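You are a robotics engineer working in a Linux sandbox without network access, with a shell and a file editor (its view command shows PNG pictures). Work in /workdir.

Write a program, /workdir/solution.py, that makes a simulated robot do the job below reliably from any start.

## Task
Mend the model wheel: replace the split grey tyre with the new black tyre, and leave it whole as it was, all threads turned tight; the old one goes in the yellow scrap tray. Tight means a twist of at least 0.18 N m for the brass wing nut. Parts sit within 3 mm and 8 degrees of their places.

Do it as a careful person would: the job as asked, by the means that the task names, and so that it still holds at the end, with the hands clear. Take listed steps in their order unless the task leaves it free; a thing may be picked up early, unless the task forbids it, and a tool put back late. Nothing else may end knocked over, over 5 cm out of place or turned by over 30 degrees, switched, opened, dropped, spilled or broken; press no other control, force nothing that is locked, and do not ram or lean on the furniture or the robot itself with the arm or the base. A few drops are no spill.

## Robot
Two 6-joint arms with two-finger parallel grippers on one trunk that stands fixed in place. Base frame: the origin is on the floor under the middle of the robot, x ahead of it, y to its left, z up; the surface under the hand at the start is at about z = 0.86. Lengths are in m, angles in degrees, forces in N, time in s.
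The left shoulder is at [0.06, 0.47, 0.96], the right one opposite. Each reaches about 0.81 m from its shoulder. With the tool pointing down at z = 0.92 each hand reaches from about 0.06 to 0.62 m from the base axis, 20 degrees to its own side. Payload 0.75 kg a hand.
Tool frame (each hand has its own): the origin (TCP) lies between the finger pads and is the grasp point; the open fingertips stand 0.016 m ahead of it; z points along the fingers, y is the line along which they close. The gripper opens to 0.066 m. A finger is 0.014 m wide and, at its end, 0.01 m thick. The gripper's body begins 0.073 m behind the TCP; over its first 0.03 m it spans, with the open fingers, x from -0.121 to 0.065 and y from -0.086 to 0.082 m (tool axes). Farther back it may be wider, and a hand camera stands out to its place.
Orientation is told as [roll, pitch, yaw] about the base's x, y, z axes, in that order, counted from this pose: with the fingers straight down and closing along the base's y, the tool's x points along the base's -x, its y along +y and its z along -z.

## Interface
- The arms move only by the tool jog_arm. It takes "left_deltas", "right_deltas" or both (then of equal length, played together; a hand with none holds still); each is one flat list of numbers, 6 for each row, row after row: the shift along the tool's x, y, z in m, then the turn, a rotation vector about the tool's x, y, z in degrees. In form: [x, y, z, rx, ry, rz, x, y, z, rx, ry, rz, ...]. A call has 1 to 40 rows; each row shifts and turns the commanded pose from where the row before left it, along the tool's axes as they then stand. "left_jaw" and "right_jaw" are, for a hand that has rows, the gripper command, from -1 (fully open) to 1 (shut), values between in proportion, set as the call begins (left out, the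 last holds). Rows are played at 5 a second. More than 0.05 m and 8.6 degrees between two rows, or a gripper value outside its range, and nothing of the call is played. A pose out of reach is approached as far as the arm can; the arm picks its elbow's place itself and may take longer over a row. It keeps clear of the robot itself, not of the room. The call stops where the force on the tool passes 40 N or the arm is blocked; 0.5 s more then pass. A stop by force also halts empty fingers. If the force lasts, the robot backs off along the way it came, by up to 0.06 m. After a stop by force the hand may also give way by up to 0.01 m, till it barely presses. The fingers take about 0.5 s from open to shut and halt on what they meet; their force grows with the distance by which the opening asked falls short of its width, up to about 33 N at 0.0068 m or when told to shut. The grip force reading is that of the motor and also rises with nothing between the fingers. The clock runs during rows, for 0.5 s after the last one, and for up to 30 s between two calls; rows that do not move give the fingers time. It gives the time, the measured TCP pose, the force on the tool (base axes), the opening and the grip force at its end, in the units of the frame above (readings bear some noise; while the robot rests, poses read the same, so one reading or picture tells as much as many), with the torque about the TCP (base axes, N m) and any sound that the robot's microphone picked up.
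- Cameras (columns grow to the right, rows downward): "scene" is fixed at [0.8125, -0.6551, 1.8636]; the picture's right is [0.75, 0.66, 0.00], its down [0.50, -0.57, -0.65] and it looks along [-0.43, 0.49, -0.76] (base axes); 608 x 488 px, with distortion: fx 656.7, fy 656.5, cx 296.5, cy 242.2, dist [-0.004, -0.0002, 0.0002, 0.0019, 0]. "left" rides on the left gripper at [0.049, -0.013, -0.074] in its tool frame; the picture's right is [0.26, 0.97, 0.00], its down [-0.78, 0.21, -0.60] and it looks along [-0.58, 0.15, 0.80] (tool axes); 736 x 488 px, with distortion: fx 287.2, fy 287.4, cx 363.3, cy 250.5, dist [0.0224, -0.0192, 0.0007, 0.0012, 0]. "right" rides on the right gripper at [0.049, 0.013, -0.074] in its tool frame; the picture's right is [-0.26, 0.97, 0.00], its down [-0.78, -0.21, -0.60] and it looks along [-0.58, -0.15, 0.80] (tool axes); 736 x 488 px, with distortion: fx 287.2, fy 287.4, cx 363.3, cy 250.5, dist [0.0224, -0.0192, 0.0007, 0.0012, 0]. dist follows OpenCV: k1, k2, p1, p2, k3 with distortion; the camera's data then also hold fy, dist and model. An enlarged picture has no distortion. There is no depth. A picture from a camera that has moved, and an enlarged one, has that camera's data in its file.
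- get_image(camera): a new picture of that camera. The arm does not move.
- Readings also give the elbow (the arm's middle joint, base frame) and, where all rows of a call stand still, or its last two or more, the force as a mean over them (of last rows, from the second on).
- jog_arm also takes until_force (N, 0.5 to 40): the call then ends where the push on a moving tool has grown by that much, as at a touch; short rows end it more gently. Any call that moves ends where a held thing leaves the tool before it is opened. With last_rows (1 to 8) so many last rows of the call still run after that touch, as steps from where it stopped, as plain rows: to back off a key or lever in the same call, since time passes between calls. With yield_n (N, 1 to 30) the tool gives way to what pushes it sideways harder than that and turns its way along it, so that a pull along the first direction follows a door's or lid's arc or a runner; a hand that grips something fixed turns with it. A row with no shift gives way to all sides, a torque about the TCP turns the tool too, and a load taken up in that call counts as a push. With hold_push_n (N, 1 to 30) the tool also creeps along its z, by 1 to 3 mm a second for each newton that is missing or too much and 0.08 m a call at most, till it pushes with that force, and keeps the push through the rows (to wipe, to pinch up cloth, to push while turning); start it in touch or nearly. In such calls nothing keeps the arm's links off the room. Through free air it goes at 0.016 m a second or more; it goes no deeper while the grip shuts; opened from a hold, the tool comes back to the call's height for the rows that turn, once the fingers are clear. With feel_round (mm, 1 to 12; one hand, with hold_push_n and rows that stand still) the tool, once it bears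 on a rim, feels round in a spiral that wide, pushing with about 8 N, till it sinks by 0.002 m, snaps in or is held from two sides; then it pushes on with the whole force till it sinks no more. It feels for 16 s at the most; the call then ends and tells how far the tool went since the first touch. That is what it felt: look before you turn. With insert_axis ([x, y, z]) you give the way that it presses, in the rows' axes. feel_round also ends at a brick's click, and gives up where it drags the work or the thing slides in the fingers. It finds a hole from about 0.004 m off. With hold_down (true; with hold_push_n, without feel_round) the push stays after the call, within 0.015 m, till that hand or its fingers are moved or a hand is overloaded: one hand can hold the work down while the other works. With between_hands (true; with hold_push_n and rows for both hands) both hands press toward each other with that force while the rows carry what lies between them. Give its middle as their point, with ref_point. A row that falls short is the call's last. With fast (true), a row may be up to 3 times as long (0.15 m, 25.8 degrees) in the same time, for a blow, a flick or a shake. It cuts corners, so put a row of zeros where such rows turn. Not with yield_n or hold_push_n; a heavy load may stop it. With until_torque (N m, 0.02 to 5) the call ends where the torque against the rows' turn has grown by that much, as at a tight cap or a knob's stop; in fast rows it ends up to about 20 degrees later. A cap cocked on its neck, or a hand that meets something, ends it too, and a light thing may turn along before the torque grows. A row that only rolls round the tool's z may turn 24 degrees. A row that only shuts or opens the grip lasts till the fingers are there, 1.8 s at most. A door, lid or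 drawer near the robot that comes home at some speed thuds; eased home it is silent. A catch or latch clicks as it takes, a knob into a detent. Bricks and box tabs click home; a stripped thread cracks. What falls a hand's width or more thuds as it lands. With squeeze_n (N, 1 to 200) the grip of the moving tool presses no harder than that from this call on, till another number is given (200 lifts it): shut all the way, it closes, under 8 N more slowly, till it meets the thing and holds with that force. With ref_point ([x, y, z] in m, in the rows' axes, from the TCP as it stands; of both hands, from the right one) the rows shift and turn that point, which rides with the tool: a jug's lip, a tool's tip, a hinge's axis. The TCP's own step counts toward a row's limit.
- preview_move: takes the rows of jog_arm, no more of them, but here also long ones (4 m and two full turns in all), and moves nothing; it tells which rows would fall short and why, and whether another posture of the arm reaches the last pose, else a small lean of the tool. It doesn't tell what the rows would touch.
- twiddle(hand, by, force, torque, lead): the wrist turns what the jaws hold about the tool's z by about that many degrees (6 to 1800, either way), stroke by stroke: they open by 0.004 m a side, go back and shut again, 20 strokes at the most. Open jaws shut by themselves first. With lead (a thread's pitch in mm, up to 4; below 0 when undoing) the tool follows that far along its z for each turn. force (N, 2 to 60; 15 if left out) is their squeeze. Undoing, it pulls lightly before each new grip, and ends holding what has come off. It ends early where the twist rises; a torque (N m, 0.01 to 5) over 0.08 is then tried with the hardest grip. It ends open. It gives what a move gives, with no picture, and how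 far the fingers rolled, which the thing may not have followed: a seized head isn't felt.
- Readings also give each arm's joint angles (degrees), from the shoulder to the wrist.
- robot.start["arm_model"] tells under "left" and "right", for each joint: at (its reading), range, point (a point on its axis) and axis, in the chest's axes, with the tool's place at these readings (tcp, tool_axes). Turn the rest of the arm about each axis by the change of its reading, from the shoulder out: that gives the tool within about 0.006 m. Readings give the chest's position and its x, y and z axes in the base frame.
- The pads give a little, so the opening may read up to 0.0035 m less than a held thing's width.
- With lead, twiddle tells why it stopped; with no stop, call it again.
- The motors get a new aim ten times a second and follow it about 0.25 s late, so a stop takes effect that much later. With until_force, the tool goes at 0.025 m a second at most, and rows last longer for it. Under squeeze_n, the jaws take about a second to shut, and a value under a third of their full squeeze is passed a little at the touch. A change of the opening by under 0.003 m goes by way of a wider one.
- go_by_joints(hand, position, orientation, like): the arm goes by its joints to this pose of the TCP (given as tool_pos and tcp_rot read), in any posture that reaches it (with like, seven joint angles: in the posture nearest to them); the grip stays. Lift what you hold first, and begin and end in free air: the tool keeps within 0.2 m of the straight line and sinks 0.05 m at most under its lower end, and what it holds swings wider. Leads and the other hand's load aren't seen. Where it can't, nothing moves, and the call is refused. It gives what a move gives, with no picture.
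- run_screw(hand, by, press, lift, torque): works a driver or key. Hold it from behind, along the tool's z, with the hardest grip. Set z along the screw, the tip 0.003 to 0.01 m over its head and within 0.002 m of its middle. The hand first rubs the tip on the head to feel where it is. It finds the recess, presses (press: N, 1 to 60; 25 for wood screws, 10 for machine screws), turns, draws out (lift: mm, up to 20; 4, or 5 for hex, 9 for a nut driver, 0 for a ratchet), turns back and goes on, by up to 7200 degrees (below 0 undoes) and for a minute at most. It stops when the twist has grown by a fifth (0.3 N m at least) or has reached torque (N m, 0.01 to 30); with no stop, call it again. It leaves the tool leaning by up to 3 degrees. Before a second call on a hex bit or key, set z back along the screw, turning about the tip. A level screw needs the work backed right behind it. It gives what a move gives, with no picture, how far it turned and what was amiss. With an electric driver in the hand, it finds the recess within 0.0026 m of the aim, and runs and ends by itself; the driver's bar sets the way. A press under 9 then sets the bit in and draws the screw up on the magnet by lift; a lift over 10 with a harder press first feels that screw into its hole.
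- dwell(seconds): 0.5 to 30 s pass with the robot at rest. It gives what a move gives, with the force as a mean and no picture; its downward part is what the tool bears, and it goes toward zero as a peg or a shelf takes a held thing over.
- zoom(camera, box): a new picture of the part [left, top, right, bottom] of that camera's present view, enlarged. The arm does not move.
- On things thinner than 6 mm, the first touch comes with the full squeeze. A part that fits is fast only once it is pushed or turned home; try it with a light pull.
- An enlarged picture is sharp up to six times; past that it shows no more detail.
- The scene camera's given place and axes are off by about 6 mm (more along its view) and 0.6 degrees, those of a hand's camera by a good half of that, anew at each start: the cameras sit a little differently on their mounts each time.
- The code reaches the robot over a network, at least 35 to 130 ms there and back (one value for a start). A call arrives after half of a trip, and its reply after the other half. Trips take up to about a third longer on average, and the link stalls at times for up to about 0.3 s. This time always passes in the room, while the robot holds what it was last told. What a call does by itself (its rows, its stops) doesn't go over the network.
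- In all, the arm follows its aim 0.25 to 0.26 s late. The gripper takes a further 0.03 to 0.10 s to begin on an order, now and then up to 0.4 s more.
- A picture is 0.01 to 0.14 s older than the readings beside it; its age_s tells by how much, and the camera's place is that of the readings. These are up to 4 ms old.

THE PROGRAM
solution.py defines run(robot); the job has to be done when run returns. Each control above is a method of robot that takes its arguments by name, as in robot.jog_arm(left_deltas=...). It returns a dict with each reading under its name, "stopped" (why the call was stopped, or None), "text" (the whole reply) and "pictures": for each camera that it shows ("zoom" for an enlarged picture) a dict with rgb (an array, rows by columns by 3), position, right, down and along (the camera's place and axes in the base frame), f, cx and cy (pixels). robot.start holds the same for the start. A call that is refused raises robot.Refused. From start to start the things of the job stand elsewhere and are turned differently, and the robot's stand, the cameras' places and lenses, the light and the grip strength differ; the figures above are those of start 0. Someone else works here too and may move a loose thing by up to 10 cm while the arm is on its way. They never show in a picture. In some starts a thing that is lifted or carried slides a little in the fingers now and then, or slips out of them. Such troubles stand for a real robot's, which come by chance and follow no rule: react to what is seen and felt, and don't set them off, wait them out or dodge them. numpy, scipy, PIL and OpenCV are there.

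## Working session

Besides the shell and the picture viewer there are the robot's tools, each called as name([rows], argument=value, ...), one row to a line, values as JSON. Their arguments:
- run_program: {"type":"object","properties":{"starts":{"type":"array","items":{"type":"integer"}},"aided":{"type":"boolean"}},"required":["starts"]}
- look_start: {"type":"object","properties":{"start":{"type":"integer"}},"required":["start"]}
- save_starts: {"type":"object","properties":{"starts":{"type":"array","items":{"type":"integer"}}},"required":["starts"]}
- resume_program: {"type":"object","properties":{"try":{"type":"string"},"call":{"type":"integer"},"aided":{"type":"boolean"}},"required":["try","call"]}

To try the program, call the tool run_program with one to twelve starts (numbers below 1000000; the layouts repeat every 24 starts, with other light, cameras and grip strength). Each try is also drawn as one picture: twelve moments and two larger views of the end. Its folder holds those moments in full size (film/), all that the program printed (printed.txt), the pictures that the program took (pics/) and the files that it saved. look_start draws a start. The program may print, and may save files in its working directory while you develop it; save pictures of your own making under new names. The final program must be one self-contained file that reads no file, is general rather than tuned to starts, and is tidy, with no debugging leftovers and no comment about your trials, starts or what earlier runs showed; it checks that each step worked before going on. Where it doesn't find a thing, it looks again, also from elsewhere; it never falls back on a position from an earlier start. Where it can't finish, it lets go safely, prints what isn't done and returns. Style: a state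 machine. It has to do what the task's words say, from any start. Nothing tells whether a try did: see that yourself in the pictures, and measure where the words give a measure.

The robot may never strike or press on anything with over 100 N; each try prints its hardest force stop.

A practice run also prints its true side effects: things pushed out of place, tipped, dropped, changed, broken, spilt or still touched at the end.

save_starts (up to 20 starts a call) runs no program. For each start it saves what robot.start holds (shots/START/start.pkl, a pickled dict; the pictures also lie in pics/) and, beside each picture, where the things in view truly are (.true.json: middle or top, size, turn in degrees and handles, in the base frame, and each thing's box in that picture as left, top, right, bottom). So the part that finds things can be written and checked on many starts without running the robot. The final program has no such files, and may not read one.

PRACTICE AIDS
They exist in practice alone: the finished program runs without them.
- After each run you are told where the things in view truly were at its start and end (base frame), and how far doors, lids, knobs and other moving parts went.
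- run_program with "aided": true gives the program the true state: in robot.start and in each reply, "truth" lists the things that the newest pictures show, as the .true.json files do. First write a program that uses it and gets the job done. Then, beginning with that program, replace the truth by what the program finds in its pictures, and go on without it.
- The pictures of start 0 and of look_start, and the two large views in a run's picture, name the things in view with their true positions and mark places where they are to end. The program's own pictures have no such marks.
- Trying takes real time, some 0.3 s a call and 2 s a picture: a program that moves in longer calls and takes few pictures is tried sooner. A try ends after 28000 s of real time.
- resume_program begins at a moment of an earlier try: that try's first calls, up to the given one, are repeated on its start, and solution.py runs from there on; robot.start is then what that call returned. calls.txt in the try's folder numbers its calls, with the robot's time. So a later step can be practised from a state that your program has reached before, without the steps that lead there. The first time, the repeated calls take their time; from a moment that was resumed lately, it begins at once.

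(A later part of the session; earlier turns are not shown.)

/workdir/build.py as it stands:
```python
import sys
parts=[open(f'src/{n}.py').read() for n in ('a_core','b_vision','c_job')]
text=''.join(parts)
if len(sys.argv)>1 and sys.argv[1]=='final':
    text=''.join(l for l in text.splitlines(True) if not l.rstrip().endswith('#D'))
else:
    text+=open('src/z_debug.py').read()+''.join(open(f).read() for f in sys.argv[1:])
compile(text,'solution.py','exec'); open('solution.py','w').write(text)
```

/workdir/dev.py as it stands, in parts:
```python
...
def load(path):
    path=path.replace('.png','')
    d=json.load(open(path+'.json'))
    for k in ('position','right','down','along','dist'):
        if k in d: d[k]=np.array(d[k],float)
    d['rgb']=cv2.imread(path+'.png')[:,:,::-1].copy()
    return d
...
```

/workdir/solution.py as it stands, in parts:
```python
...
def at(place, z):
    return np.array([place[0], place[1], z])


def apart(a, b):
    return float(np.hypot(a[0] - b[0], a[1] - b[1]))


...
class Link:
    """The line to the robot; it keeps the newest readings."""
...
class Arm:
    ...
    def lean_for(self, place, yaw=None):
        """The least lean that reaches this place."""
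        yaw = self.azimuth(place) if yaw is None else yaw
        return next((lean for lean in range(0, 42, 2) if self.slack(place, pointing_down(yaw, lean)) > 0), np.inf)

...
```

```bash
cd /workdir && awk '/== remove_nut/,/== check_rim/' runs/025_start4/log.txt | cut -c1-170 | sed 's/Tz=.*//' | head -150
```

```text
#125 == remove_nut call 125 t=176 real=197
#126   _run_code/remove_nut/open_to r p=[ -0.  -0. 951.] lean=[-0.2  0.2] roll=100 aim=[0.1 0.1 2.4] gap=12.9 F=[-1.5 -0.4  0.2] 
#127   lift_off/creep/nudge r foot=[  0.2   0.  932.2] lean=[-0.   2.1] roll=100 aim=[ 0.  -0.1  4.9] gap=12.9 F=[ 3.1  1.3 -0.6] 
#128   lift_off/creep/nudge r foot=[ -0.2  -0.4 932.2] lean=[0.1 2.1] roll=100 aim=[ 0.5 -0.   7.3] gap=12.9 F=[-1.9 -0.7 -1.7] 
#129   lift_off/creep/nudge r foot=[ -0.2  -0.4 932.4] lean=[0.1 2.1] roll=100 aim=[ 0.8 -0.1  9.6] gap=12.9 F=[ 6.4 -0.2  0.1] 
#130   lift_off/creep/nudge r foot=[  0.   0. 933.] lean=[0. 2.] roll=100 aim=[ 0.7 -0.2 11.7] gap=12.9 F=[9.2 0.1 0. ] 
#131   lift_off/creep/nudge r foot=[  0.3  -0.  934.1] lean=[-0.2  2. ] roll=100 aim=[ 0.5  0.1 13.1] gap=12.9 F=[ 5.9 -0.7 -1.5] 
#132   lift_off/creep/nudge r foot=[  0.8   0.7 939.1] lean=[-1.   1.9] roll=100 aim=[-0.2  0.1 10.6] gap=12.9 F=[ 7.8 -0.2  0. ] 
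#133   lift_off/rise/move r foot=[ -0.1  -0.2 945.5] lean=[-0.6  2. ] roll=100 aim=[ 0.6 -0.1 15.1] gap=12.9 F=[ 0.6 -0.2 -3.7] 
#134   travel/rise/move r foot=[ -0.4  -0.3 965.2] lean=[-0.7  2. ] roll=100 aim=[ 0.2 -0.2 15.1] gap=12.9 F=[-0.4  0.2 -3.1] 
#135   put_down/travel/move r foot=[  0.9 -84.5 969.6] lean=[-0.8 -0.2] roll=-0 aim=[-1.  -2.6  8.6] gap=12.9 F=[ 8.6 -0.2  1.1] 
#136   put_down/travel/move r foot=[  2.5 -87.7 894. ] lean=[-1.7  0.1] roll=-1 aim=[-0.1 -2.3 -5.5] gap=12.9 F=[1.  0.7 1.4] 
#137   in_hand/close_up/look r foot=[  2.5 -87.8 893.6] lean=[-1.7  0.1] roll=-1 aim=[-0.1 -2.3 -5.1] gap=12.9 F=[ 0.9 -0.3  2.6] 
#138 SEE24 in_hand brass wing nut [  2.8 -87.6 892.9] tilt 2.1 yaw 41 m=0.74 | true [  0.  -87.  892.6] tilt 4 yaw 42.0
#138 held wing nut [-0.4 -0.1 19.6] [-1.5 -0.4] -178.8
#139   put_down/settle/move r foot=[  1.9 -89.1 868. ] lean=[-0.   0.2] roll=-1 aim=[-0.8 -0.5 -5.1] gap=12.9 F=[1.1 0.1 1.2] 
#140   put_down/creep/nudge r foot=[  1.  -89.9 862.6] lean=[0.5 0.2] roll=-1 aim=[ 0.3 -0.5 -2.3] gap=12.9 F=[-3.1 -0.7  0.6] 
#141   put_down/creep/nudge r foot=[  0.8 -90.  860.2] lean=[0.8 0.3] roll=-1 aim=[ 1.1 -0.6 -2.5] gap=12.9 F=[-4.  -0.5  0.8] 
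#142   put_down/creep/nudge r foot=[  1.8 -89.  860.1] lean=[0.4 0.2] roll=-1 aim=[ 0.8 -0.7 -2.4] gap=12.9 F=[-1.1  0.5  4.6] 
#143   put_down/creep/nudge r foot=[  1.9 -88.9 860.1] lean=[0.4 0.2] roll=-1 aim=[ 0.7 -0.7 -4.9] gap=12.9 F=[-5.4 -0.5  4.8] 
#144   put_down/creep/nudge r foot=[  2.4 -88.6 860.1] lean=[0.2 0.2] roll=-1 aim=[ 0.1 -0.6 -7.3] gap=12.9 F=[-5.2  0.   8.7] 
#145   put_down/let_go/open_to r foot=[  5.3 -91.1 857.6] lean=[0.4 0.3] roll=-0 aim=[-0.2  3.1 -4.9] gap=39.5 F=[-4.7 -2.   5.7] 
#146   let_go/rise/move r p=[ -1.4 -90.8 896.9] lean=[0.9 0.4] roll=-1 aim=[ 3.8 -0.8 12.2] gap=39.6 F=[ 0.2 -0.1 -4.1] 
#147   let_go/rise/move r p=[ -2.4 -90.7 915.5] lean=[0.9 0.4] roll=-0 aim=[ 3.9 -1.2 10.8] gap=39.6 F=[-0.3 -0.6 -2.2] 
#148   spot/close_up/look r p=[ -2.3 -90.6 916. ] lean=[0.9 0.4] roll=-0 aim=[ 3.7 -1.2 10.3] gap=39.6 F=[ 0.2  0.1 -3.5] 
#149 SEE25 spot brass wing nut [  2.3 -87.6 859. ] tilt 1.8 yaw 41 m=0.67 | true [ -1.  -88.  859.6] tilt 0 yaw 42.0
#149 == remove_ring call 149 t=200 real=226
#150   travel/rise/move r p=[ -2.7 -89.5 982. ] lean=[0.9 0.2] roll=0 aim=[ 1.  -1.6 12.3] gap=39.6 F=[-0.3 -0.7 -2.8] 
#151   remove_ring/travel/move r p=[ -2.9  -0.1 999.3] lean=[-1.1  0.2] roll=1 aim=[ 0.7 -3.  -1. ] gap=39.6 F=[-9.  -1.  -2.7] 
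#152   remove_ring/travel/move r p=[  1.4   1.4 985. ] lean=[-0.4  0.1] roll=0 aim=[-1.1 -2.9 -6.1] gap=39.6 F=[1.6 0.1 2.4] 
#154   free_spot/ground/look r p=[  1.2   1.7 984.2] lean=[-0.4  0.1] roll=0 aim=[-1.2 -3.2 -5.3] gap=39.6 F=[ 1.7 -0.7  2. ] 
#155 spot [-0.066 -0.09   0.06 ] 0.0560 0.1468
#156   remove_ring/grasp/open_to r p=[  1.2   1.4 982.4] lean=[-0.1  0. ] roll=0 aim=[-1.  -3.  -3.4] gap=65.8 F=[-4.8  0.9 -1.4] 
#157   grasp/travel/move r p=[  0.   -1.5 953.7] lean=[0.8 0. ] roll=-0 aim=[ 0.4 -2.   2.7] gap=65.8 F=[ 7.1 -0.2  2.2] 
#158   spot/close_up/look r p=[  0.   -1.9 952.8] lean=[0.8 0. ] roll=-0 aim=[ 0.7 -1.8  3.6] gap=65.8 F=[6.4 0.5 2.4] 
#159 SEE26 spot red bead ring [  0.5   0.1 917.9] tilt 0.7 yaw -0 m=0.69 | true [  0.    1.  918.1] tilt 0 yaw -56.0
#160   remove_ring/grasp/open_to r p=[ -0.1  -1.7 951.6] lean=[0.8 0. ] roll=-0 aim=[ 0.6 -2.   4.8] gap=57.9 F=[7.6 0.7 1.6] 
#161   grasp/settle/nudge r p=[  0.9  -0.7 950.8] lean=[0.3 0. ] roll=-0 aim=[ 0.5 -1.8  0.1] gap=57.9 F=[ 3.5 -0.3  1.4] 
#162   grasp/settle/nudge r p=[  1.   -0.7 950.7] lean=[0.3 0. ] roll=-0 aim=[ 0.4 -1.2 -4.8] gap=57.9 F=[0.2 0.4 1.9] 
#163   grasp/settle/nudge r p=[  1.1  -0.6 943.7] lean=[1.1 0. ] roll=-0 aim=[ 0.3 -0.5 -2.7] gap=57.9 F=[-5.5 -0.7 -1. ] 
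#164   grasp/settle/nudge r p=[  0.7  -0.8 937.9] lean=[ 1.7 -0.1] roll=-0 aim=[ 0.7 -0.  -2.4] gap=57.9 F=[-4.3  0.   0.6] 
#165   grasp/settle/nudge r p=[  0.7  -0.5 936.5] lean=[ 1.9 -0.1] roll=-0 aim=[ 0.9  0.3 -2.4] gap=57.9 F=[-5.1 -0.4 -0.1] 
#166   remove_ring/grasp/open_to r p=[  0.6  -0.2 936.2] lean=[ 1.8 -0.2] roll=-0 aim=[ 0.7  0.  -2.1] gap=39.9 F=[-2.9 -0.1  0.8] 
#167   in_hand/close_up/look r foot=[  0.5   0.3 917.9] lean=[-0.7 -0.1] roll=-0 aim=[ 0.6 -0.  -2.1] gap=39.9 F=[-4.1 -0.4  3.2] 
#168 SEE27 in_hand red bead ring [  1.    0.2 917.8] tilt 0.7 yaw 2 m=0.66 | true [  1.    1.  918.1] tilt 0 yaw -56.0
#168 held bead ring [-1.1 -0.2 18.3] [ 2.4 -0.1] -131.7
#169   lift_off/creep/nudge r foot=[  1.1   0.3 917.8] lean=[-0.6 -0.3] roll=-0 aim=[0.6 0.1 0.4] gap=39.9 F=[-8.2  0.3 -1.4] 
#170   lift_off/creep/nudge r foot=[  1.1   0.2 917.9] lean=[-0.5 -0.2] roll=-0 aim=[0.6 0.1 2.8] gap=39.9 F=[-7.  -0.1 -2.5] 
#171   lift_off/creep/nudge r foot=[  1.1   0.2 920.5] lean=[-0.5 -0.2] roll=-0 aim=[0.5 0.1 2.7] gap=39.9 F=[-8.6  0.4 -1.8] 
#172   lift_off/creep/nudge r foot=[  1.4   0.5 920.6] lean=[-0.7 -0.2] roll=-0 aim=[0.1 0.1 5.1] gap=39.9 F=[6.1 0.2 2.7] 
#173   lift_off/creep/nudge r foot=[  1.4   0.5 920.6] lean=[-0.7 -0.2] roll=-0 aim=[-0.3  0.1  7.6] gap=39.9 F=[ 6.3 -0.1 -0.2] 
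#174   lift_off/creep/nudge r foot=[  1.4   0.3 920.7] lean=[-0.6 -0.1] roll=-0 aim=[-0.5  0.2 10. ] gap=39.9 F=[ 1.8 -0.2 -2.6] 
#175   lift_off/creep/nudge r foot=[  1.2   0.1 920.4] lean=[-0.6 -0.1] roll=-0 aim=[-0.3  0.2 12.8] gap=39.9 F=[12.3  0.4  0.4] 
#176   lift_off/creep/nudge r foot=[  1.1   0.2 920.5] lean=[-0.6 -0.1] roll=-0 aim=[-0.3  0.  15.2] gap=39.9 F=[ 6.5  0.8 -1.8] 
#177   lift_off/creep/nudge r foot=[  0.7  -0.3 924. ] lean=[-0.8 -0.1] roll=-0 aim=[ 0.2  0.  14.2] gap=39.9 F=[11.  -1.2  0.4] 
#178   lift_off/creep/nudge r foot=[  0.9  -0.1 925.3] lean=[-1. -0.] roll=-0 aim=[ 0.4  0.1 15.4] gap=39.9 F=[ 1.3 -0.5 -2. ] 
#179   lift_off/creep/nudge r foot=[  1.   -0.  928.6] lean=[-1.4 -0.1] roll=-0 aim=[ 0.5  0.2 14.6] gap=39.9 F=[ 6.1  0.3 -0.6] 
#180   lift_off/creep/nudge r foot=[  1.2   0.2 932.8] lean=[-1.9 -0.1] roll=-0 aim=[ 0.2  0.2 13. ] gap=39.9 F=[ 9.5 -0.4  0.8] 
#181   lift_off/creep/nudge r foot=[  0.7  -0.1 934.4] lean=[-1.7 -0.1] roll=-0 aim=[ 0.7 -0.  13.9] gap=39.9 F=[-0.4 -0.2 -2.8] 
#182   lift_off/creep/nudge r foot=[  1.5   0.9 938. ] lean=[-2.5 -0.1] roll=-0 aim=[-0.2  0.  12.8] gap=39.9 F=[11.4  0.1  1.8] 
#183   lift_off/rise/move r foot=[  0.9   0.3 946.9] lean=[-2.2 -0.1] roll=-0 aim=[ 0.3 -0.  14.5] gap=39.9 F=[-0.6  0.6 -3.4] 
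#184   travel/rise/move r foot=[  0.5  -0.1 965.3] lean=[-2.3 -0.1] roll=-0 aim=[ 0.1 -0.2 14.9] gap=39.9 F=[ 0.2 -0.4 -2.7] 
#185   put_down/travel/move r foot=[-63.3 -88.9 971.3] lean=[-0.9 -0. ] roll=-0 aim=[-1.9  0.4  5.2] gap=39.9 F=[6.3 0.  1. ] 
#186   put_down/travel/move r foot=[-62.9 -87.9 891.5] lean=[-1.3  0.2] roll=-1 aim=[-3.3  0.5 -6.3] gap=39.9 F=[ 0.5 -0.4  2.7] 
#187   in_hand/close_up/look r foot=[-63.2 -88.6 890.7] lean=[-1.2  0.2] roll=-1 aim=[-2.6  0.7 -5.5] gap=39.9 F=[ 1.1 -0.9  1.7] 
#188 SEE28 in_hand red bead ring [-63.2 -88.6 890.7] tilt 1.0 yaw 0 m=0.79 | true [-65.  -86.  891.1] tilt 1 yaw -57.0
#188 held bead ring [-1.1 -0.1 18.4] [ 2.2 -0.1] -132.2
#189   put_down/settle/move r foot=[-64.6 -90.2 867.2] lean=[0.1 0.1] roll=-0 aim=[-3.4  1.5 -4.8] gap=39.9 F=[ 1.3 -0.6  2. ] 
#190   put_down/creep/nudge r foot=[-64.9 -90.1 864.4] lean=[-0.   0.1] roll=-0 aim=[-3.3  1.2 -4.5] gap=39.9 F=[ 0.8 -0.1  2. ] 
#191   put_down/creep/nudge r foot=[-65.5 -91.  860.2] lean=[0.4 0.1] roll=-0 aim=[-2.3  1.3 -2.8] gap=39.9 F=[-2.  -0.5  2.7] 
#192   put_down/creep/nudge r foot=[-65.5 -91.  860.1] lean=[0.4 0.1] roll=-0 aim=[-1.4  1.3 -2.7] gap=39.9 F=[-1.6  0.6  2.6] 
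#193   put_down/creep/nudge r foot=[-65.5 -90.9 860.1] lean=[0.4 0.1] roll=-0 aim=[-0.7  1.3 -2.7] gap=39.9 F=[-0.7  0.4  2.5] 
#194   put_down/creep/nudge r foot=[-65.1 -90.5 860.1] lean=[0.3 0.1] roll=-0 aim=[-0.4  1.3 -5.2] gap=39.9 F=[-2.5 -0.5  5.7] 
#195   put_down/creep/nudge r foot=[-64.4 -89.6 859.9] lean=[-0.   0.1] roll=-0 aim=[-1.1  1.2 -7.5] gap=39.9 F=[-2.7  0.4 10. ] 
#196   put_down/let_go/open_to r foot=[-63.7 -89.6 858.4] lean=[-0.2  0.1] roll=-0 aim=[-1.5  1.6 -6. ] gap=57.5 F=[ 0.  -0.9 11.7] 
#197   let_go/rise/move r p=[-68.3 -92.4 889.4] lean=[3.8 0.2] roll=-0 aim=[3.3 0.6 9.1] gap=57.7 F=[-0.1 -0.3 -3.5] 
#198   let_go/rise/move r p=[-68.5 -92.  904.7] lean=[3.8 0.2] roll=-0 aim=[2.7 0.4 9.1] gap=57.7 F=[ 0.1 -0.2 -3.1] 
#199   spot/close_up/look r p=[-68.4 -91.9 905.2] lean=[3.7 0.2] roll=-0 aim=[2.6 0.5 8.6] gap=57.7 F=[-0.2 -0.7 -2.8] 
#200 SEE29 spot red bead ring [-65.  -89.3 859.6] tilt 0.0 yaw 0 m=0.80 | true [-67.  -87.  860.1] tilt 0 yaw -56.0
#200 == scrap_tyre call 200 t=244 real=278
#202   scrap_tyre/grasp/open_to r p=[-68.  -91.5 907.6] lean=[3.9 0.3] roll=0 aim=[2.  0.5 6.2] gap=65.9 F=[-0.4 -0.2 -2.7] 
#203   travel/rise/move r p=[-70.1 -92.3 980. ] lean=[3.8 0.1] roll=1 aim=[ 1.8 -0.1 10.2] gap=65.9 F=[ 0.8  0.6 -3.2] 
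#204   grasp/travel/move r p=[  0.4   0.3 997.3] lean=[-0.9 -0. ] roll=1 aim=[0.9 0.3 0.2] gap=65.9 F=[-9.  -0.3 -2.9] 
#205   grasp/travel/move r p=[  1.4   1.6 959.4] lean=[-0.5 -0.2] roll=-0 aim=[-0.7  0.4 -5.4] gap=65.9 F=[2.7 0.3 2. ] 
#206   spot/close_up/look r p=[  1.3   1.5 958.9] lean=[-0.5 -0.2] roll=-0 aim=[-0.5  0.4 -4.9] gap=65.9 F=[2.  1.  2.1] 
#207 SEE30 spot split grey tyre [  0.2   0.1 894.2] tilt 0.4 yaw 0 m=0.48 | true [  0.    0.  894.1] tilt 0 yaw -56.0
#208   scrap_tyre/grasp/open_to r p=[  1.2   1.5 958.6] lean=[-0.5 -0.2] roll=0 aim=[-0.4  0.4 -4.6] gap=65.9 F=[-0.6  0.3  1.9] 
#209   grasp/settle/move r p=[  1.7   1.2 939.9] lean=[-0.5 -0.1] roll=-0 aim=[-2.3  0.8 -6.5] gap=65.9 F=[1.5 1.1 2.5] 
#210   grasp/settle/nudge r p=[  0.6  -0.6 936.6] lean=[0.4 0.1] roll=-0 aim=[-1.5  1.1 -3.3] gap=65.9 F=[-5.4 -1.2 -0.3] 
#211   grasp/settle/move r p=[  1.3  -0.1 916.9] lean=[0.  0.1] roll=-0 aim=[-2.1  1.9 -6. ] gap=65.9 F=[0.5 0.2 2.2] 
#212   grasp/settle/nudge r p=[ -0.   -1.4 911.7] lean=[0.2 0.1] roll=-0 aim=[-0.8  2.4 -2.8] gap=65.9 F=[ 2.5 -0.1  2.6] 
#213   grasp/settle/nudge r p=[ -0.2  -1.3 911.5] lean=[0.3 0.1] roll=-0 aim=[ 0.1  2.7 -0.8] gap=65.9 F=[-2.7  0.2  1. ] 
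#214   grasp/settle/nudge r p=[  0.1   0.1 911.5] lean=[-0.   0.1] roll=-0 aim=[-0.3  2.5  2.4] gap=65.9 F=[4.5 0.6 1.4] 
#215   grasp/settle/nudge r p=[ -0.3  -0.2 911.5] lean=[0.1 0.1] roll=-0 aim=[0.1 2.3 6.4] gap=65.9 F=[ 2.3 -0.1 -0.9] 
#216   grasp/settle/nudge r p=[ -0.8  -0.3 911.5] lean=[0.2 0.1] roll=-0 aim=[ 0.4  2.  10.4] gap=65.9 F=[ 3.8 -0.9 -1.8] 
#217   grasp/settle/nudge r p=[ -0.9  -0.3 911.7] lean=[0.2 0.1] roll=-0 aim=[ 1.   1.6 14.2] gap=65.9 F=[ 4.7  0.1 -1.8] 
#218   grasp/settle/nudge r p=[ -0.4   0.3 917.8] lean=[-0.6 -0. ] roll=-0 aim=[ 0.6  1.2 12.2] gap=65.9 F=[ 7.8  0.2 -0.8] 
#219   grasp/settle/nudge r p=[  0.2   0.9 917.7] lean=[-0.8 -0. ] roll=-0 aim=[-0.1  0.9  9.8] gap=65.9 F=[9.8 0.5 0.1] 
#220   grasp/settle/nudge r p=[  0.1   0.8 917.4] lean=[-0.8 -0. ] roll=-0 aim=[-0.5  0.9  6.1] gap=65.9 F=[8.  0.4 1.5] 
#221   grasp/settle/nudge r p=[ -0.5   0.4 917. ] lean=[-0.6 -0. ] roll=-0 aim=[-0.2  0.7  2.5] gap=65.9 F=[-2.1  0.5 -0.7] 
#222   grasp/settle/nudge r p=[ -0.1   0.7 917. ] lean=[-0.7 -0. ] roll=-0 aim=[-0.7  0.3 -1.5] gap=65.9 F=[-3.5 -0.2  0.5] 
#223   scrap_tyre/grasp/open_to r p=[  0.3  -0.7 916.4] lean=[-0.4 -0.1] roll=-0 aim=[ 0.2  1.4 -0.9] gap=56.4 F=[-6.6 -0.2  0.4] 
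#224   in_hand/close_up/look r foot=[  0.2   0.  894.2] lean=[ 0.4 -0.2] roll=-0 aim=[ 0.1  1.5 -0.9] gap=56.4 F=[-5.1  0.5 -0.4] 
#225 SEE31 in_hand split grey tyre [  0.6  -0.6 894.8] tilt 0.3 yaw -0 m=0.47 | true [  0.    1.  894.1] tilt 0 yaw -56.0
#225 held grey tyre [ 0.1 -0.2 21.6] [-0.7  0.2] -129.7
#226   lift_off/creep/nudge r foot=[  0.4  -0.9 894.9] lean=[0.4 0.1] roll=-0 aim=[0.3 1.6 1.5] gap=56.4 F=[-2.7 -0.2  0.5] 
#227   lift_off/creep/nudge r foot=[  0.3  -0.9 895. ] lean=[0.4 0.1] roll=-0 aim=[0.4 1.5 3.9] gap=56.4 F=[-4.1 -1.  -0.9] 
#228   lift_off/creep/nudge r foot=[  0.1  -1.1 895.1] lean=[0.5 0.1] roll=-0 aim=[0.8 1.4 6.3] gap=56.4 F=[-0.3  0.4 -1.6] 
#229   lift_off/creep/nudge r foot=[  0.6  -0.5 895.2] lean=[0.3 0.1] roll=-0 aim=[0.4 1.5 8.7] gap=56.4 F=[ 6.3 -0.4 -0.4] 
#230   lift_off/creep/nudge r foot=[  0.6  -0.2 895.4] lean=[0.3 0.1] roll=-0 aim=[ 0.2  1.3 11. ] gap=56.4 F=[ 2.5 -0.9 -1. ] 
#231   lift_off/creep/nudge r foot=[  0.3  -0.5 895.6] lean=[0.4 0.1] roll=-0 aim=[ 0.2  1.3 13.3] gap=56.4 F=[ 4.1  1.  -1.6] 
#232   lift_off/creep/nudge r foot=[  0.7  -0.3 899.3] lean=[0.  0.1] roll=-0 aim=[-0.1  1.4 12.1] gap=56.4 F=[ 9.6  0.2 -1. ] 
#233   lift_off/creep/nudge r foot=[  0.5  -0.2 900.5] lean=[-0.1  0.1] roll=-0 aim=[-0.4  1.2 13.4] gap=56.4 F=[ 6.2  0.3 -1.4] 
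#234   lift_off/creep/nudge r foot=[ -0.5  -1.3 901.4] lean=[0.2 0.1] roll=-0 aim=[ 0.6  0.9 15. ] gap=56.4 F=[ 2.1 -0.2 -2.9] 
#235   lift_off/creep/nudge r foot=[ -0.   -0.5 903.1] lean=[-0.2  0.1] roll=-0 aim=[ 0.6  0.5 13.3] gap=56.4 F=[ 8.2 -0.2 -0.8] 
#236   lift_off/creep/nudge r foot=[  0.7  -0.1 904.6] lean=[-0.5  0.1] roll=-0 aim=[-0.1  0.4 14.4] gap=56.4 F=[ 8.9 -0.8 -1.5] 
#237   lift_off/creep/nudge r foot=[ -0.   -0.9 906.2] lean=[-0.3  0.1] roll=-0 aim=[ 0.4  0.4 15.3] gap=56.4 F=[ 3.5 -0.2 -2.6] 
#238   lift_off/creep/nudge r foot=[  0.4  -0.2 910.3] lean=[-0.9  0.1] roll=-0 aim=[ 0.1  0.3 13.7] gap=56.4 F=[ 6.9  0.4 -2.1] 
#239   lift_off/creep/nudge r foot=[  0.3  -0.6 912.3] lean=[-1.   0.1] roll=-0 aim=[ 0.4  0.2 14.2] gap=56.4 F=[ 3.6 -0.6 -1.3] 
#240   lift_off/creep/nudge r foot=[  0.8  -0.2 917. ] lean=[-1.7  0.1] roll=-0 aim=[-0.1  0.3 12. ] gap=56.4 F=[11.   0.3 -0.3] 
#241   lift_off/creep/nudge r foot=[  0.6   0.2 917.8] lean=[-1.8  0.1] roll=-0 aim=[-0.7 -0.1 13.7] gap=56.4 F=[ 6.3 -0.4 -1.8] 
#242   lift_off/creep/nudge r foot=[ -0.7  -1.6 918.1] lean=[-1.3  0.1] roll=-0 aim=[ 0.8 -0.3 15.9] gap=56.4 F=[ 2.3  0.6 -3.2] 
#243   lift_off/creep/nudge r foot=[ -0.5  -1.6 918.9] lean=[-1.4  0.1] roll=-0 aim=[ 1.7 -0.4 15.1] gap=56.4 F=[ 3.6 -0.1 -1.8] 
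#244   lift_off/creep/nudge r foot=[  0.2  -1.  920. ] lean=[-1.6  0.1] roll=-0 aim=[ 1.8 -0.3 14.1] gap=56.4 F=[ 1.5 -1.1 -3.3] 
#245   lift_off/creep/nudge r foot=[  0.5  -0.8 920.8] lean=[-1.7  0.1] roll=-0 aim=[ 1.7 -0.2 15.8] gap=56.4 F=[ 2.2 -0.1 -2.3] 
#246   lift_off/creep/nudge r foot=[  1.6   0.1 925.8] lean=[-2.5 -0. ] roll=-0 aim=[ 0.6  0.1 13.4] gap=56.4 F=[ 6.8  0.3 -1.2] 
#247   lift_off/rise/move r foot=[  1.3  -0.1 945.8] lean=[-2.6 -0. ] roll=-0 aim=[ 0.1  0.2 15. ] gap=56.4 F=[ 1.1  1.2 -3.1] 
#248   travel/rise/move r foot=[  0.9  -0.  962.8] lean=[-2.6 -0. ] roll=0 aim=[-0.4 -0.1 14.6] gap=56.4 F=[ 0.2  0.1 -3.2] 
#249   put_down/travel/move r foot=[  9.7 149.5 983.6] lean=[-27.    0.2] roll=0 aim=[4.3 2.1 1.4] gap=56.4 F=[-10.3  -1.   -2.9] 
#250   put_down/travel/move r foot=[ 14.6 158.7 886.9] lean=[-22.    0.3] roll=0 aim=[1.6 2.9 0.2] gap=56.4 F=[-10.1  -0.5  -0.9] 
#251   in_hand/close_up/look r foot=[ 14.6 158.8 886.9] lean=[-22.1   0.3] roll=-0 aim=[1.5 2.9 0.2] gap=56.4 F=[-8.4  0.4 -0.4] 
#252 SEE32 in_hand split grey tyre [ 12.  154.9 886. ] tilt 22.7 yaw 7 m=0.48 | true [ 14.  156.  886.1] tilt 23 yaw -47.0
#252 held grey tyre [ 0.2 -0.1 21.5] [-0.8  0.1] -131.5
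#253   put_down/settle/nudge r foot=[ 11.8 156.7 878.1] lean=[-20.9   0.2] roll=0 aim=[ 0.5  1.8 -0.5] gap=56.4 F=[-10.2   0.1  -1.2] 
#254   put_down/settle/nudge r foot=[ 10.4 154.8 874.1] lean=[-19.9   0.2] roll=-0 aim=[0.7 1.7 0.1] gap=56.4 F=[-12.9  -0.4  -2.2] 
#255   put_down/creep/nudge r foot=[ 10.4 154.8 873.8] lean=[-19.9   0.1] roll=0 aim=[ 0.7  1.7 -2.1] gap=56.4 F=[-9.4 -0.   0.6] 
#256   put_down/creep/nudge r foot=[ 10.6 155.2 873.9] lean=[-20.1   0.1] roll=0 aim=[ 0.3  1.7 -4.6] gap=56.1 F=[-4.2 -0.7  2.5] 
#257   put_down/creep/nudge r foot=[ 11.1 156.2 873.8] lean=[-20.1   0.2] roll=-0 aim=[-1.2  1.6 -7. ] gap=56.1 F=[-12.3   0.1   3.3] 
#258   put_down/creep/nudge r foot=[ 11.1 156.3 873.8] lean=[-20.1   0.2] roll=-0 aim=[-2.4  1.5 -7. ] gap=56.1 F=[-4.3 -0.8  3.7] 
#259   put_down/creep/nudge r foot=[ 10.5 155.3 873.7] lean=[-19.9   0.2] roll=0 aim=[-2.5  1.6 -7. ] gap=56.1 F=[ 1.5 -0.3  5.2] 
#260   put_down/creep/nudge r foot=[ 10.3 154.9 873.7] lean=[-19.7   0.2] roll=0 aim=[-2.5  1.6 -9.5] gap=56.1 F=[-8.  -0.1  3.5] 
#261   put_down/creep/nudge r foot=[ 10.3 154.8 873.6] lean=[-19.7   0.2] roll=0 aim=[ -2.5   1.7 -11.9] gap=56.1 F=[ 3.3 -0.2  7.8] 
#262   put_down/let_go/open_to r foot=[  9.9 153.9 867.3] lean=[-19.2   0.2] roll=0 aim=[-1.7  1.8 -5.7] gap=65.9 F=[-2.2 -0.6  1.3] 
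#263   let_go/rise/move r p=[  4.6 147.2 909.3] lean=[-21.4   0. ] roll=-0 aim=[-0.3  0.8 16.4] gap=65.9 F=[15.2  1.4  0.3] 
#264   let_go/rise/move r p=[  4.8 147.1 932. ] lean=[-23.5   0.2] roll=0 aim=[-1.2  1.1 15.8] gap=65.9 F=[13.4 -0.3  1.4] 
#264 == check_rim call 264 t=299 real=340
```

```bash
cd /workdir && python3 build.py && cat dev.py && cat > t18.py <<'E'
import pickle, json, glob, numpy as np
from solution import *
class R: pass
for s in range(24):
    st=pickle.load(open(f'shots/{s}/start.pkl','rb')); r=R(); r.start=st
    arms=[Arm(Link(r),side,st) for side in('left','right')]
    T={}
    for f in glob.glob(f'shots/{s}/pics/*.true.json'):
        d=json.load(open(f)); d=d if isinstance(d,list) else d.get('things',d)
        for t in d:
            if 'centre' in t: T[t['name']]=np.array(t['centre'])
    ax=T['red bead ring']; ty=[v for k,v in T.items() if 'black' in k]; tr=[v for k,v in T.items() if 'tray' in k]
    m=min(arms,key=lambda a:apart(ax,a.shoulder)); o=[a for a in arms if a is not m][0]
    L=lambda a,p,z: a.lean_for(at(p,z))
    print(s,m.side[0],'axle',ax[:2].round(2),'lean',L(m,ax,.97),L(o,ax,.97),'| tyre',(ty[0]-ax)[:2].round(2) if ty else None,[ (L(a,ty[0],.90)) for a in(m,o)] if ty else None,'| tray',(tr[0]-ax)[:2].round(2),[L(a,tr[0],.92) for a in(m,o)])
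print(T.keys())
E
python3 t18.py
```

```text
import json,cv2,numpy as np,glob,os,pickle
from scipy.spatial.transform import Rotation as Rot
from scipy.optimize import least_squares
np.set_printoptions(precision=4,suppress=True,linewidth=170)
def load(path):
    path=path.replace('.png','')
    d=json.load(open(path+'.json'))
    for k in ('position','right','down','along','dist'):
        if k in d: d[k]=np.array(d[k],float)
    d['rgb']=cv2.imread(path+'.png')[:,:,::-1].copy()
    return d
def sheet(ims,cols,out,w=None):
    if w: ims=[cv2.resize(i,(w,int(w*i.shape[0]/i.shape[1])),interpolation=cv2.INTER_AREA) for i in ims]
    H=max(i.shape[0] for i in ims);W=max(i.shape[1] for i in ims)
    rows=(len(ims)+cols-1)//cols
    S=np.zeros((rows*H,cols*W,3),np.uint8)
    for k,i in enumerate(ims):
        if i.ndim==2: i=np.dstack([i]*3)
        S[k//cols*H:k//cols*H+i.shape[0],k%cols*W:k%cols*W+i.shape[1]]=i
    cv2.imwrite(out,S[:,:,::-1])
0 r axle [ 0.4 -0.2] lean 0 inf | tyre [ 0.1 -0. ] [0, inf] | tray [-0.   0.2] [4, 0]
1 r axle [ 0.4 -0.1] lean 0 24 | tyre [-0.1 -0.1] [0, 26] | tray [0.  0.1] [20, 0]
2 l axle [0.4 0. ] lean 2 14 | tyre [ 0.1 -0.2] [inf, 0] | tray [-0.   0.1] [0, 40]
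3 r axle [ 0.4 -0.1] lean 0 24 | tyre [ 0.1 -0. ] [0, 40] | tray [0.1 0.1] [30, 0]
4 r axle [ 0.4 -0.1] lean 0 24 | tyre [-0.1 -0. ] [0, 10] | tray [0.  0.1] [22, 0]
5 l axle [0.4 0.1] lean 0 26 | tyre [ 0.1 -0. ] [0, 32] | tray [ 0.  -0.2] [inf, 0]
6 l axle [0.4 0.1] lean 0 26 | tyre [-0.1 -0.1] [0, 0] | tray [-0.   0.1] [0, inf]
7 l axle [0.5 0.1] lean 0 34 | tyre [-0.1 -0. ] [0, 4] | tray [-0.   0.2] [0, inf]
8 r axle [ 0.5 -0.1] lean 0 inf | tyre [-0.1 -0. ] [0, 30] | tray [0.  0.2] [30, 2]
9 l axle [0.4 0. ] lean 2 14 | tyre [ 0.1 -0.2] [inf, 0] | tray [-0.   0.1] [0, inf]
10 l axle [0.4 0. ] lean 2 14 | tyre [-0.1 -0.1] [20, 0] | tray [0.  0.1] [0, inf]
11 l axle [0.4 0. ] lean 2 14 | tyre [ 0.1 -0.1] [28, 0] | tray [-0.   0.1] [0, 38]
12 l axle [0.5 0.1] lean 0 inf | tyre [-0.  -0.1] [0, 24] | tray [0.  0.2] [0, inf]
13 r axle [ 0.4 -0.1] lean 0 24 | tyre [ 0.  -0.1] [0, 38] | tray [0.1 0.1] [30, 0]
14 l axle [0.4 0. ] lean 2 14 | tyre [ 0.1 -0.2] [inf, 0] | tray [0.  0.2] [0, inf]
15 l axle [0.4 0.1] lean 0 26 | tyre [ 0.  -0.2] [34, 0] | tray [-0.   0.1] [0, inf]
16 l axle [0.4 0. ] lean 2 14 | tyre [ 0.1 -0. ] [20, 14] | tray [-0.   0.2] [0, inf]
17 r axle [ 0.4 -0.1] lean 0 24 | tyre [-0.1 -0. ] [0, 12] | tray [0.1 0.2] [36, 0]
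18 l axle [0.4 0.1] lean 0 38 | tyre [ 0.  -0.1] [0, 14] | tray [-0.   0.1] [0, inf]
19 l axle [0.4 0. ] lean 2 14 | tyre [ 0.1 -0.2] [inf, 0] | tray [0.1 0.1] [0, inf]
20 l axle [0.4 0.1] lean 0 26 | tyre [ 0.1 -0.1] [18, 10] | tray [0.  0.1] [0, inf]
21 l axle [0.4 0. ] lean 2 14 | tyre [-0.1  0. ] [0, 0] | tray [0.  0.2] [0, inf]
22 r axle [ 0.4 -0.1] lean 0 24 | tyre [ 0.1 -0.1] [0, inf] | tray [0.1 0.2] [38, 0]
23 l axle [0.5 0.1] lean 0 34 | tyre [-0.  -0.1] [18, 0] | tray [0.  0.1] [0, inf]
dict_keys(['new black tyre', 'red bead ring', 'brass wing nut', 'split grey tyre', 'yellow scrap tray', 'right catch of the spare battery', 'failed grey print with shifted layers', 'spare drill battery', 'battery charger plug', 'battery charger cord', 'battery charger'])
```

View /workdir/runs/025_start18/film.png

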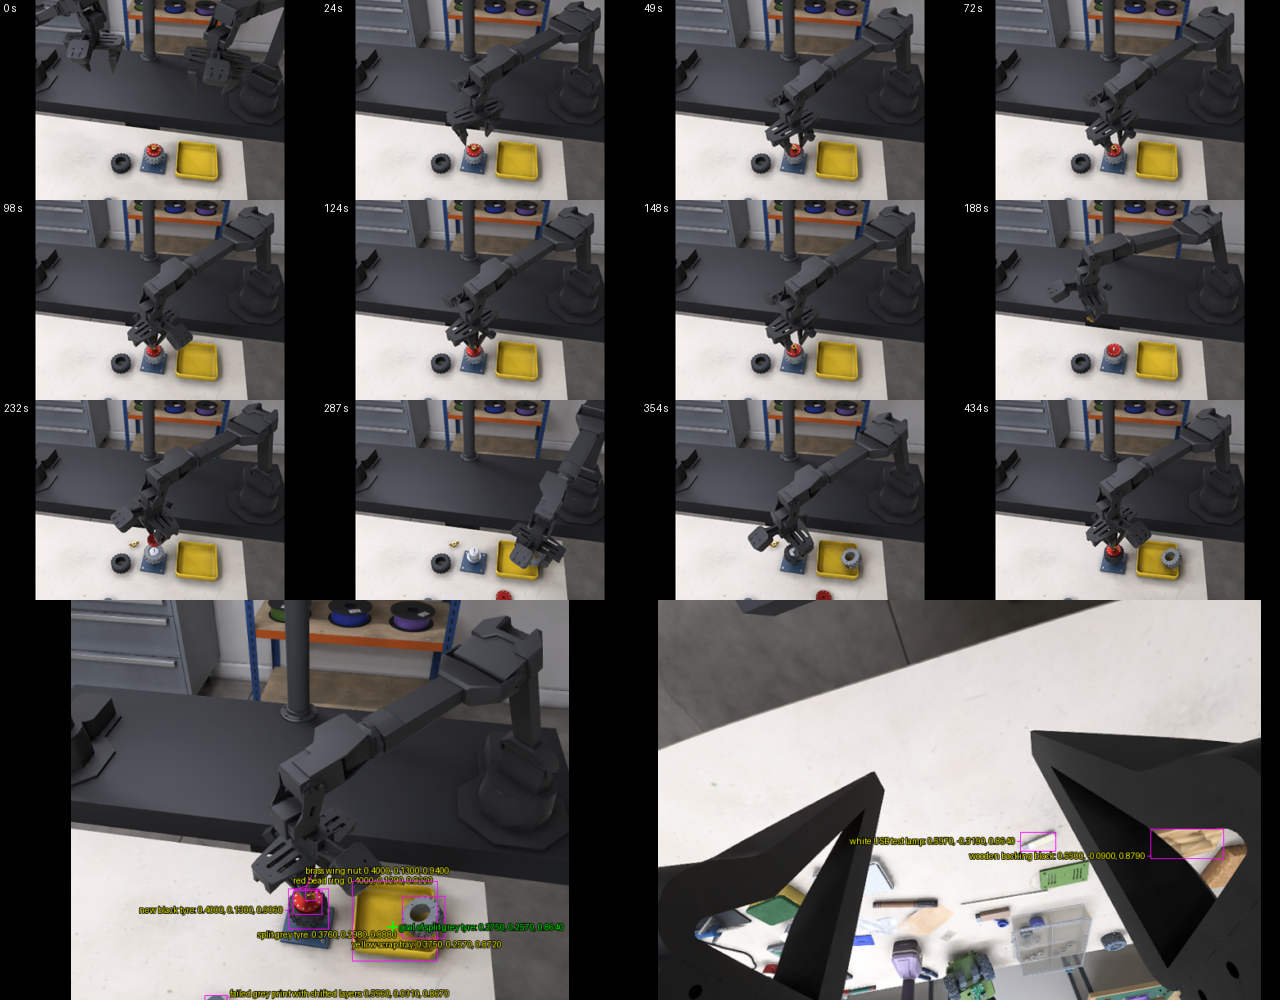

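```bash
cd /workdir && awk '/== fit_ring/,0' runs/025_start4/log.txt | cut -c1-260 | head -40; tail -5 runs/025_start4/calls.txt | cut -c1-300; grep -l "left the tool\|slipped\|slid" runs/*/log.txt runs/*/calls.txt runs/*/printed.txt 2>/dev/null
```

```text
#335 == fit_ring call 335 t=358 real=406
#337   best_grasp/ground/look r p=[ -2.7   3.2 953.5] lean=[ 3.2 -0. ] roll=0 aim=[0.5 0.9 8.4] gap=66.1 F=[-3.3 -0.7 -2.1] Tz=0.01  
#338 fetch bead ring right 50.0 0.0000
#339   fetch/grasp/open_to r p=[ -2.7   3.3 953.7] lean=[ 3.2 -0. ] roll=0 aim=[0.5 0.9 8.2] gap=66.1 F=[-1.9 -0.5 -1.7] Tz=0.02  
#340   travel/rise/move r p=[ -3.6   2.8 987.2] lean=[ 2.9 -0.1] roll=1 aim=[0.7 0.3 5. ] gap=66.1 F=[-6.1  0.1 -3.3] Tz=0.02  
#341   grasp/travel/move r p=[-64.2 -86.3 982.3] lean=[0.1 0.1] roll=49 aim=[-1.7 -1.5  4.8] gap=66.1 F=[ 5.9 -0.3  1.4] Tz=0.01  
#342   grasp/travel/move r p=[-62.5 -89.6 911.3] lean=[-1.5  0.3] roll=49 aim=[-1.3 -0.5 -5. ] gap=66.1 F=[ 1.8 -0.8  1.6] Tz=-0.03  
#343   grasp/settle/nudge r p=[-62.2 -89.5 903.8] lean=[-0.9  0.2] roll=49 aim=[-1.6 -0.5 -4.4] gap=66.1 F=[-0.7 -0.2  1.5] Tz=-0.01  
#344   spot/close_up/look r p=[-62.2 -89.8 902.5] lean=[-0.7  0.3] roll=49 aim=[-1.4 -0.3 -3.2] gap=66.1 F=[-1.7 -0.4  0.4] Tz=-0.01  
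#345 SEE40 spot red bead ring [-64.8 -89.3 860.5] tilt 2.2 yaw -0 m=0.81 | true [-67.  -87.  860.1] tilt 0 yaw -56.0
#346   fetch/grasp/open_to r p=[-62.3 -90.  902.3] lean=[-0.7  0.3] roll=49 aim=[-1.2 -0.2 -3. ] gap=58.1 F=[ 1.7 -0.5  1.8] Tz=0.0  
#347   grasp/settle/nudge r p=[-63.  -90.9 894. ] lean=[0.4 0.2] roll=49 aim=[-1.1  1.4 -5.9] gap=58.1 F=[1.1 0.3 1.5] Tz=0.03  
#348   grasp/settle/nudge r p=[-64.1 -90.6 888.5] lean=[0.9 0.3] roll=49 aim=[-0.7  1.9 -5.9] gap=58.1 F=[0.9 0.  3. ] Tz=-0.04  
#349   grasp/settle/nudge r p=[-65.8 -90.  880.9] lean=[1.6 0.3] roll=49 aim=[-0.2  1.1 -5.3] gap=58.1 F=[-1.1 -0.1  0.7] Tz=-0.01  
#350   grasp/settle/nudge r p=[-66.  -90.5 877.9] lean=[2.1 0.3] roll=49 aim=[ 1.1  1.3 -3.9] gap=58.1 F=[-1.3  0.2  0.7] Tz=-0.02  
#351   grasp/settle/move r p=[-64.9 -89.3 876.9] lean=[0.6 0.2] roll=49 aim=[ 0.5  1.  -2.4] gap=57.2 F=[-0.2  0.4  7.7] Tz=-0.1  
#352   grasp/settle/nudge r p=[-65.  -89.5 876.8] lean=[0.4 0.2] roll=49 aim=[ 0.7  0.9 -1.2] gap=57.2 F=[-0.6 -0.   5.8] Tz=-0.04  
#353   grasp/settle/nudge r p=[-65.2 -89.4 876.8] lean=[0.4 0.2] roll=49 aim=[0.7 0.9 0.9] gap=57.5 F=[-1.6 -0.   1.9] Tz=-0.03  
#354   grasp/settle/nudge r p=[-65.2 -89.5 876.8] lean=[0.3 0.2] roll=50 aim=[0.7 0.8 4.5] gap=58.1 F=[ 6.7 -0.1 -1.4] Tz=0.04  
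#355   grasp/settle/nudge r p=[-65.7 -89.9 877.9] lean=[0.4 0.2] roll=50 aim=[1.3 0.8 7.4] gap=58.1 F=[ 3.   0.6 -2.8] Tz=0.01  
#356   grasp/settle/nudge r p=[-64.7 -88.9 880.3] lean=[-0.2  0.2] roll=50 aim=[0.6 0.8 5. ] gap=58.1 F=[ 7.5 -0.3 -0.7] Tz=0.03  
#357   grasp/settle/nudge r p=[-64.6 -88.7 879.8] lean=[-0.5  0.3] roll=50 aim=[0.3 0.7 4.3] gap=58.1 F=[ 6.1  0.6 -1.3] Tz=0.01  
#358   fetch/grasp/open_to r p=[-64.6 -88.9 879.9] lean=[-0.4  0.3] roll=50 aim=[0.5 0.8 4.2] gap=40.2 F=[2.5 0.7 1.1] Tz=0.02  
#359   in_hand/close_up/look r foot=[-64.8 -89.5 860.6] lean=[1.2 1.9] roll=50 aim=[0.5 0.8 4.1] gap=40.2 F=[1.5 0.4 0.4] Tz=-0.02  
#360 SEE41 in_hand red bead ring [-64.3 -89.4 860.2] tilt 0.4 yaw 0 m=0.77 | true [-67.  -87.  860.1] tilt 0 yaw -56.0
#360 held bead ring [ 0.5 -0.1 19.9] [ 0.253 -0.357] -81.0
#361   travel/rise/move r foot=[-67.8 -90.4 959. ] lean=[ 0.2 -0.5] roll=51 aim=[0. 0. 0.] gap=0.2 F=[0.9 0.1 0.4] Tz=0.03 stopped in row 6 (right hand): the held thing left the tool; the commanded pose is now the measured one 
#362   put_on/travel/move r foot=[ -0.7  -2.5 964.9] lean=[-0.  -0.1] roll=2 aim=[ 2.1  1.4 -0.1] gap=0.2 F=[-9.7  0.  -1.8] Tz=0.04  
#363   put_on/travel/move r foot=[  1.9   1.8 952.3] lean=[-0.3 -0. ] roll=-1 aim=[-0.3  1.7 -4.4] gap=0.2 F=[ 2.6 -0.5  1.7] Tz=-0.02  
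#364   put_on/settle/nudge r foot=[  1.6   1.1 945.4] lean=[0.5 0.1] roll=-1 aim=[-1.6  1.9 -3.4] gap=0.2 F=[-1.8  0.   1. ] Tz=0.02  
#365   put_on/settle/nudge r foot=[ -0.3  -0.7 943.2] lean=[1.4 0.1] roll=-1 aim=[-0.8  1.6 -1.2] gap=0.2 F=[-5.7 -0.5 -1.1] Tz=0.03  
361 381.2 s jog_arm
362 383.2 s jog_arm
363 384.0 s jog_arm
364 384.8 s jog_arm
365 385.6 s jog_arm
runs/025_start4/log.txt
runs/003_start4/printed.txt
runs/014_start4/printed.txt
runs/023_start4/printed.txt
```

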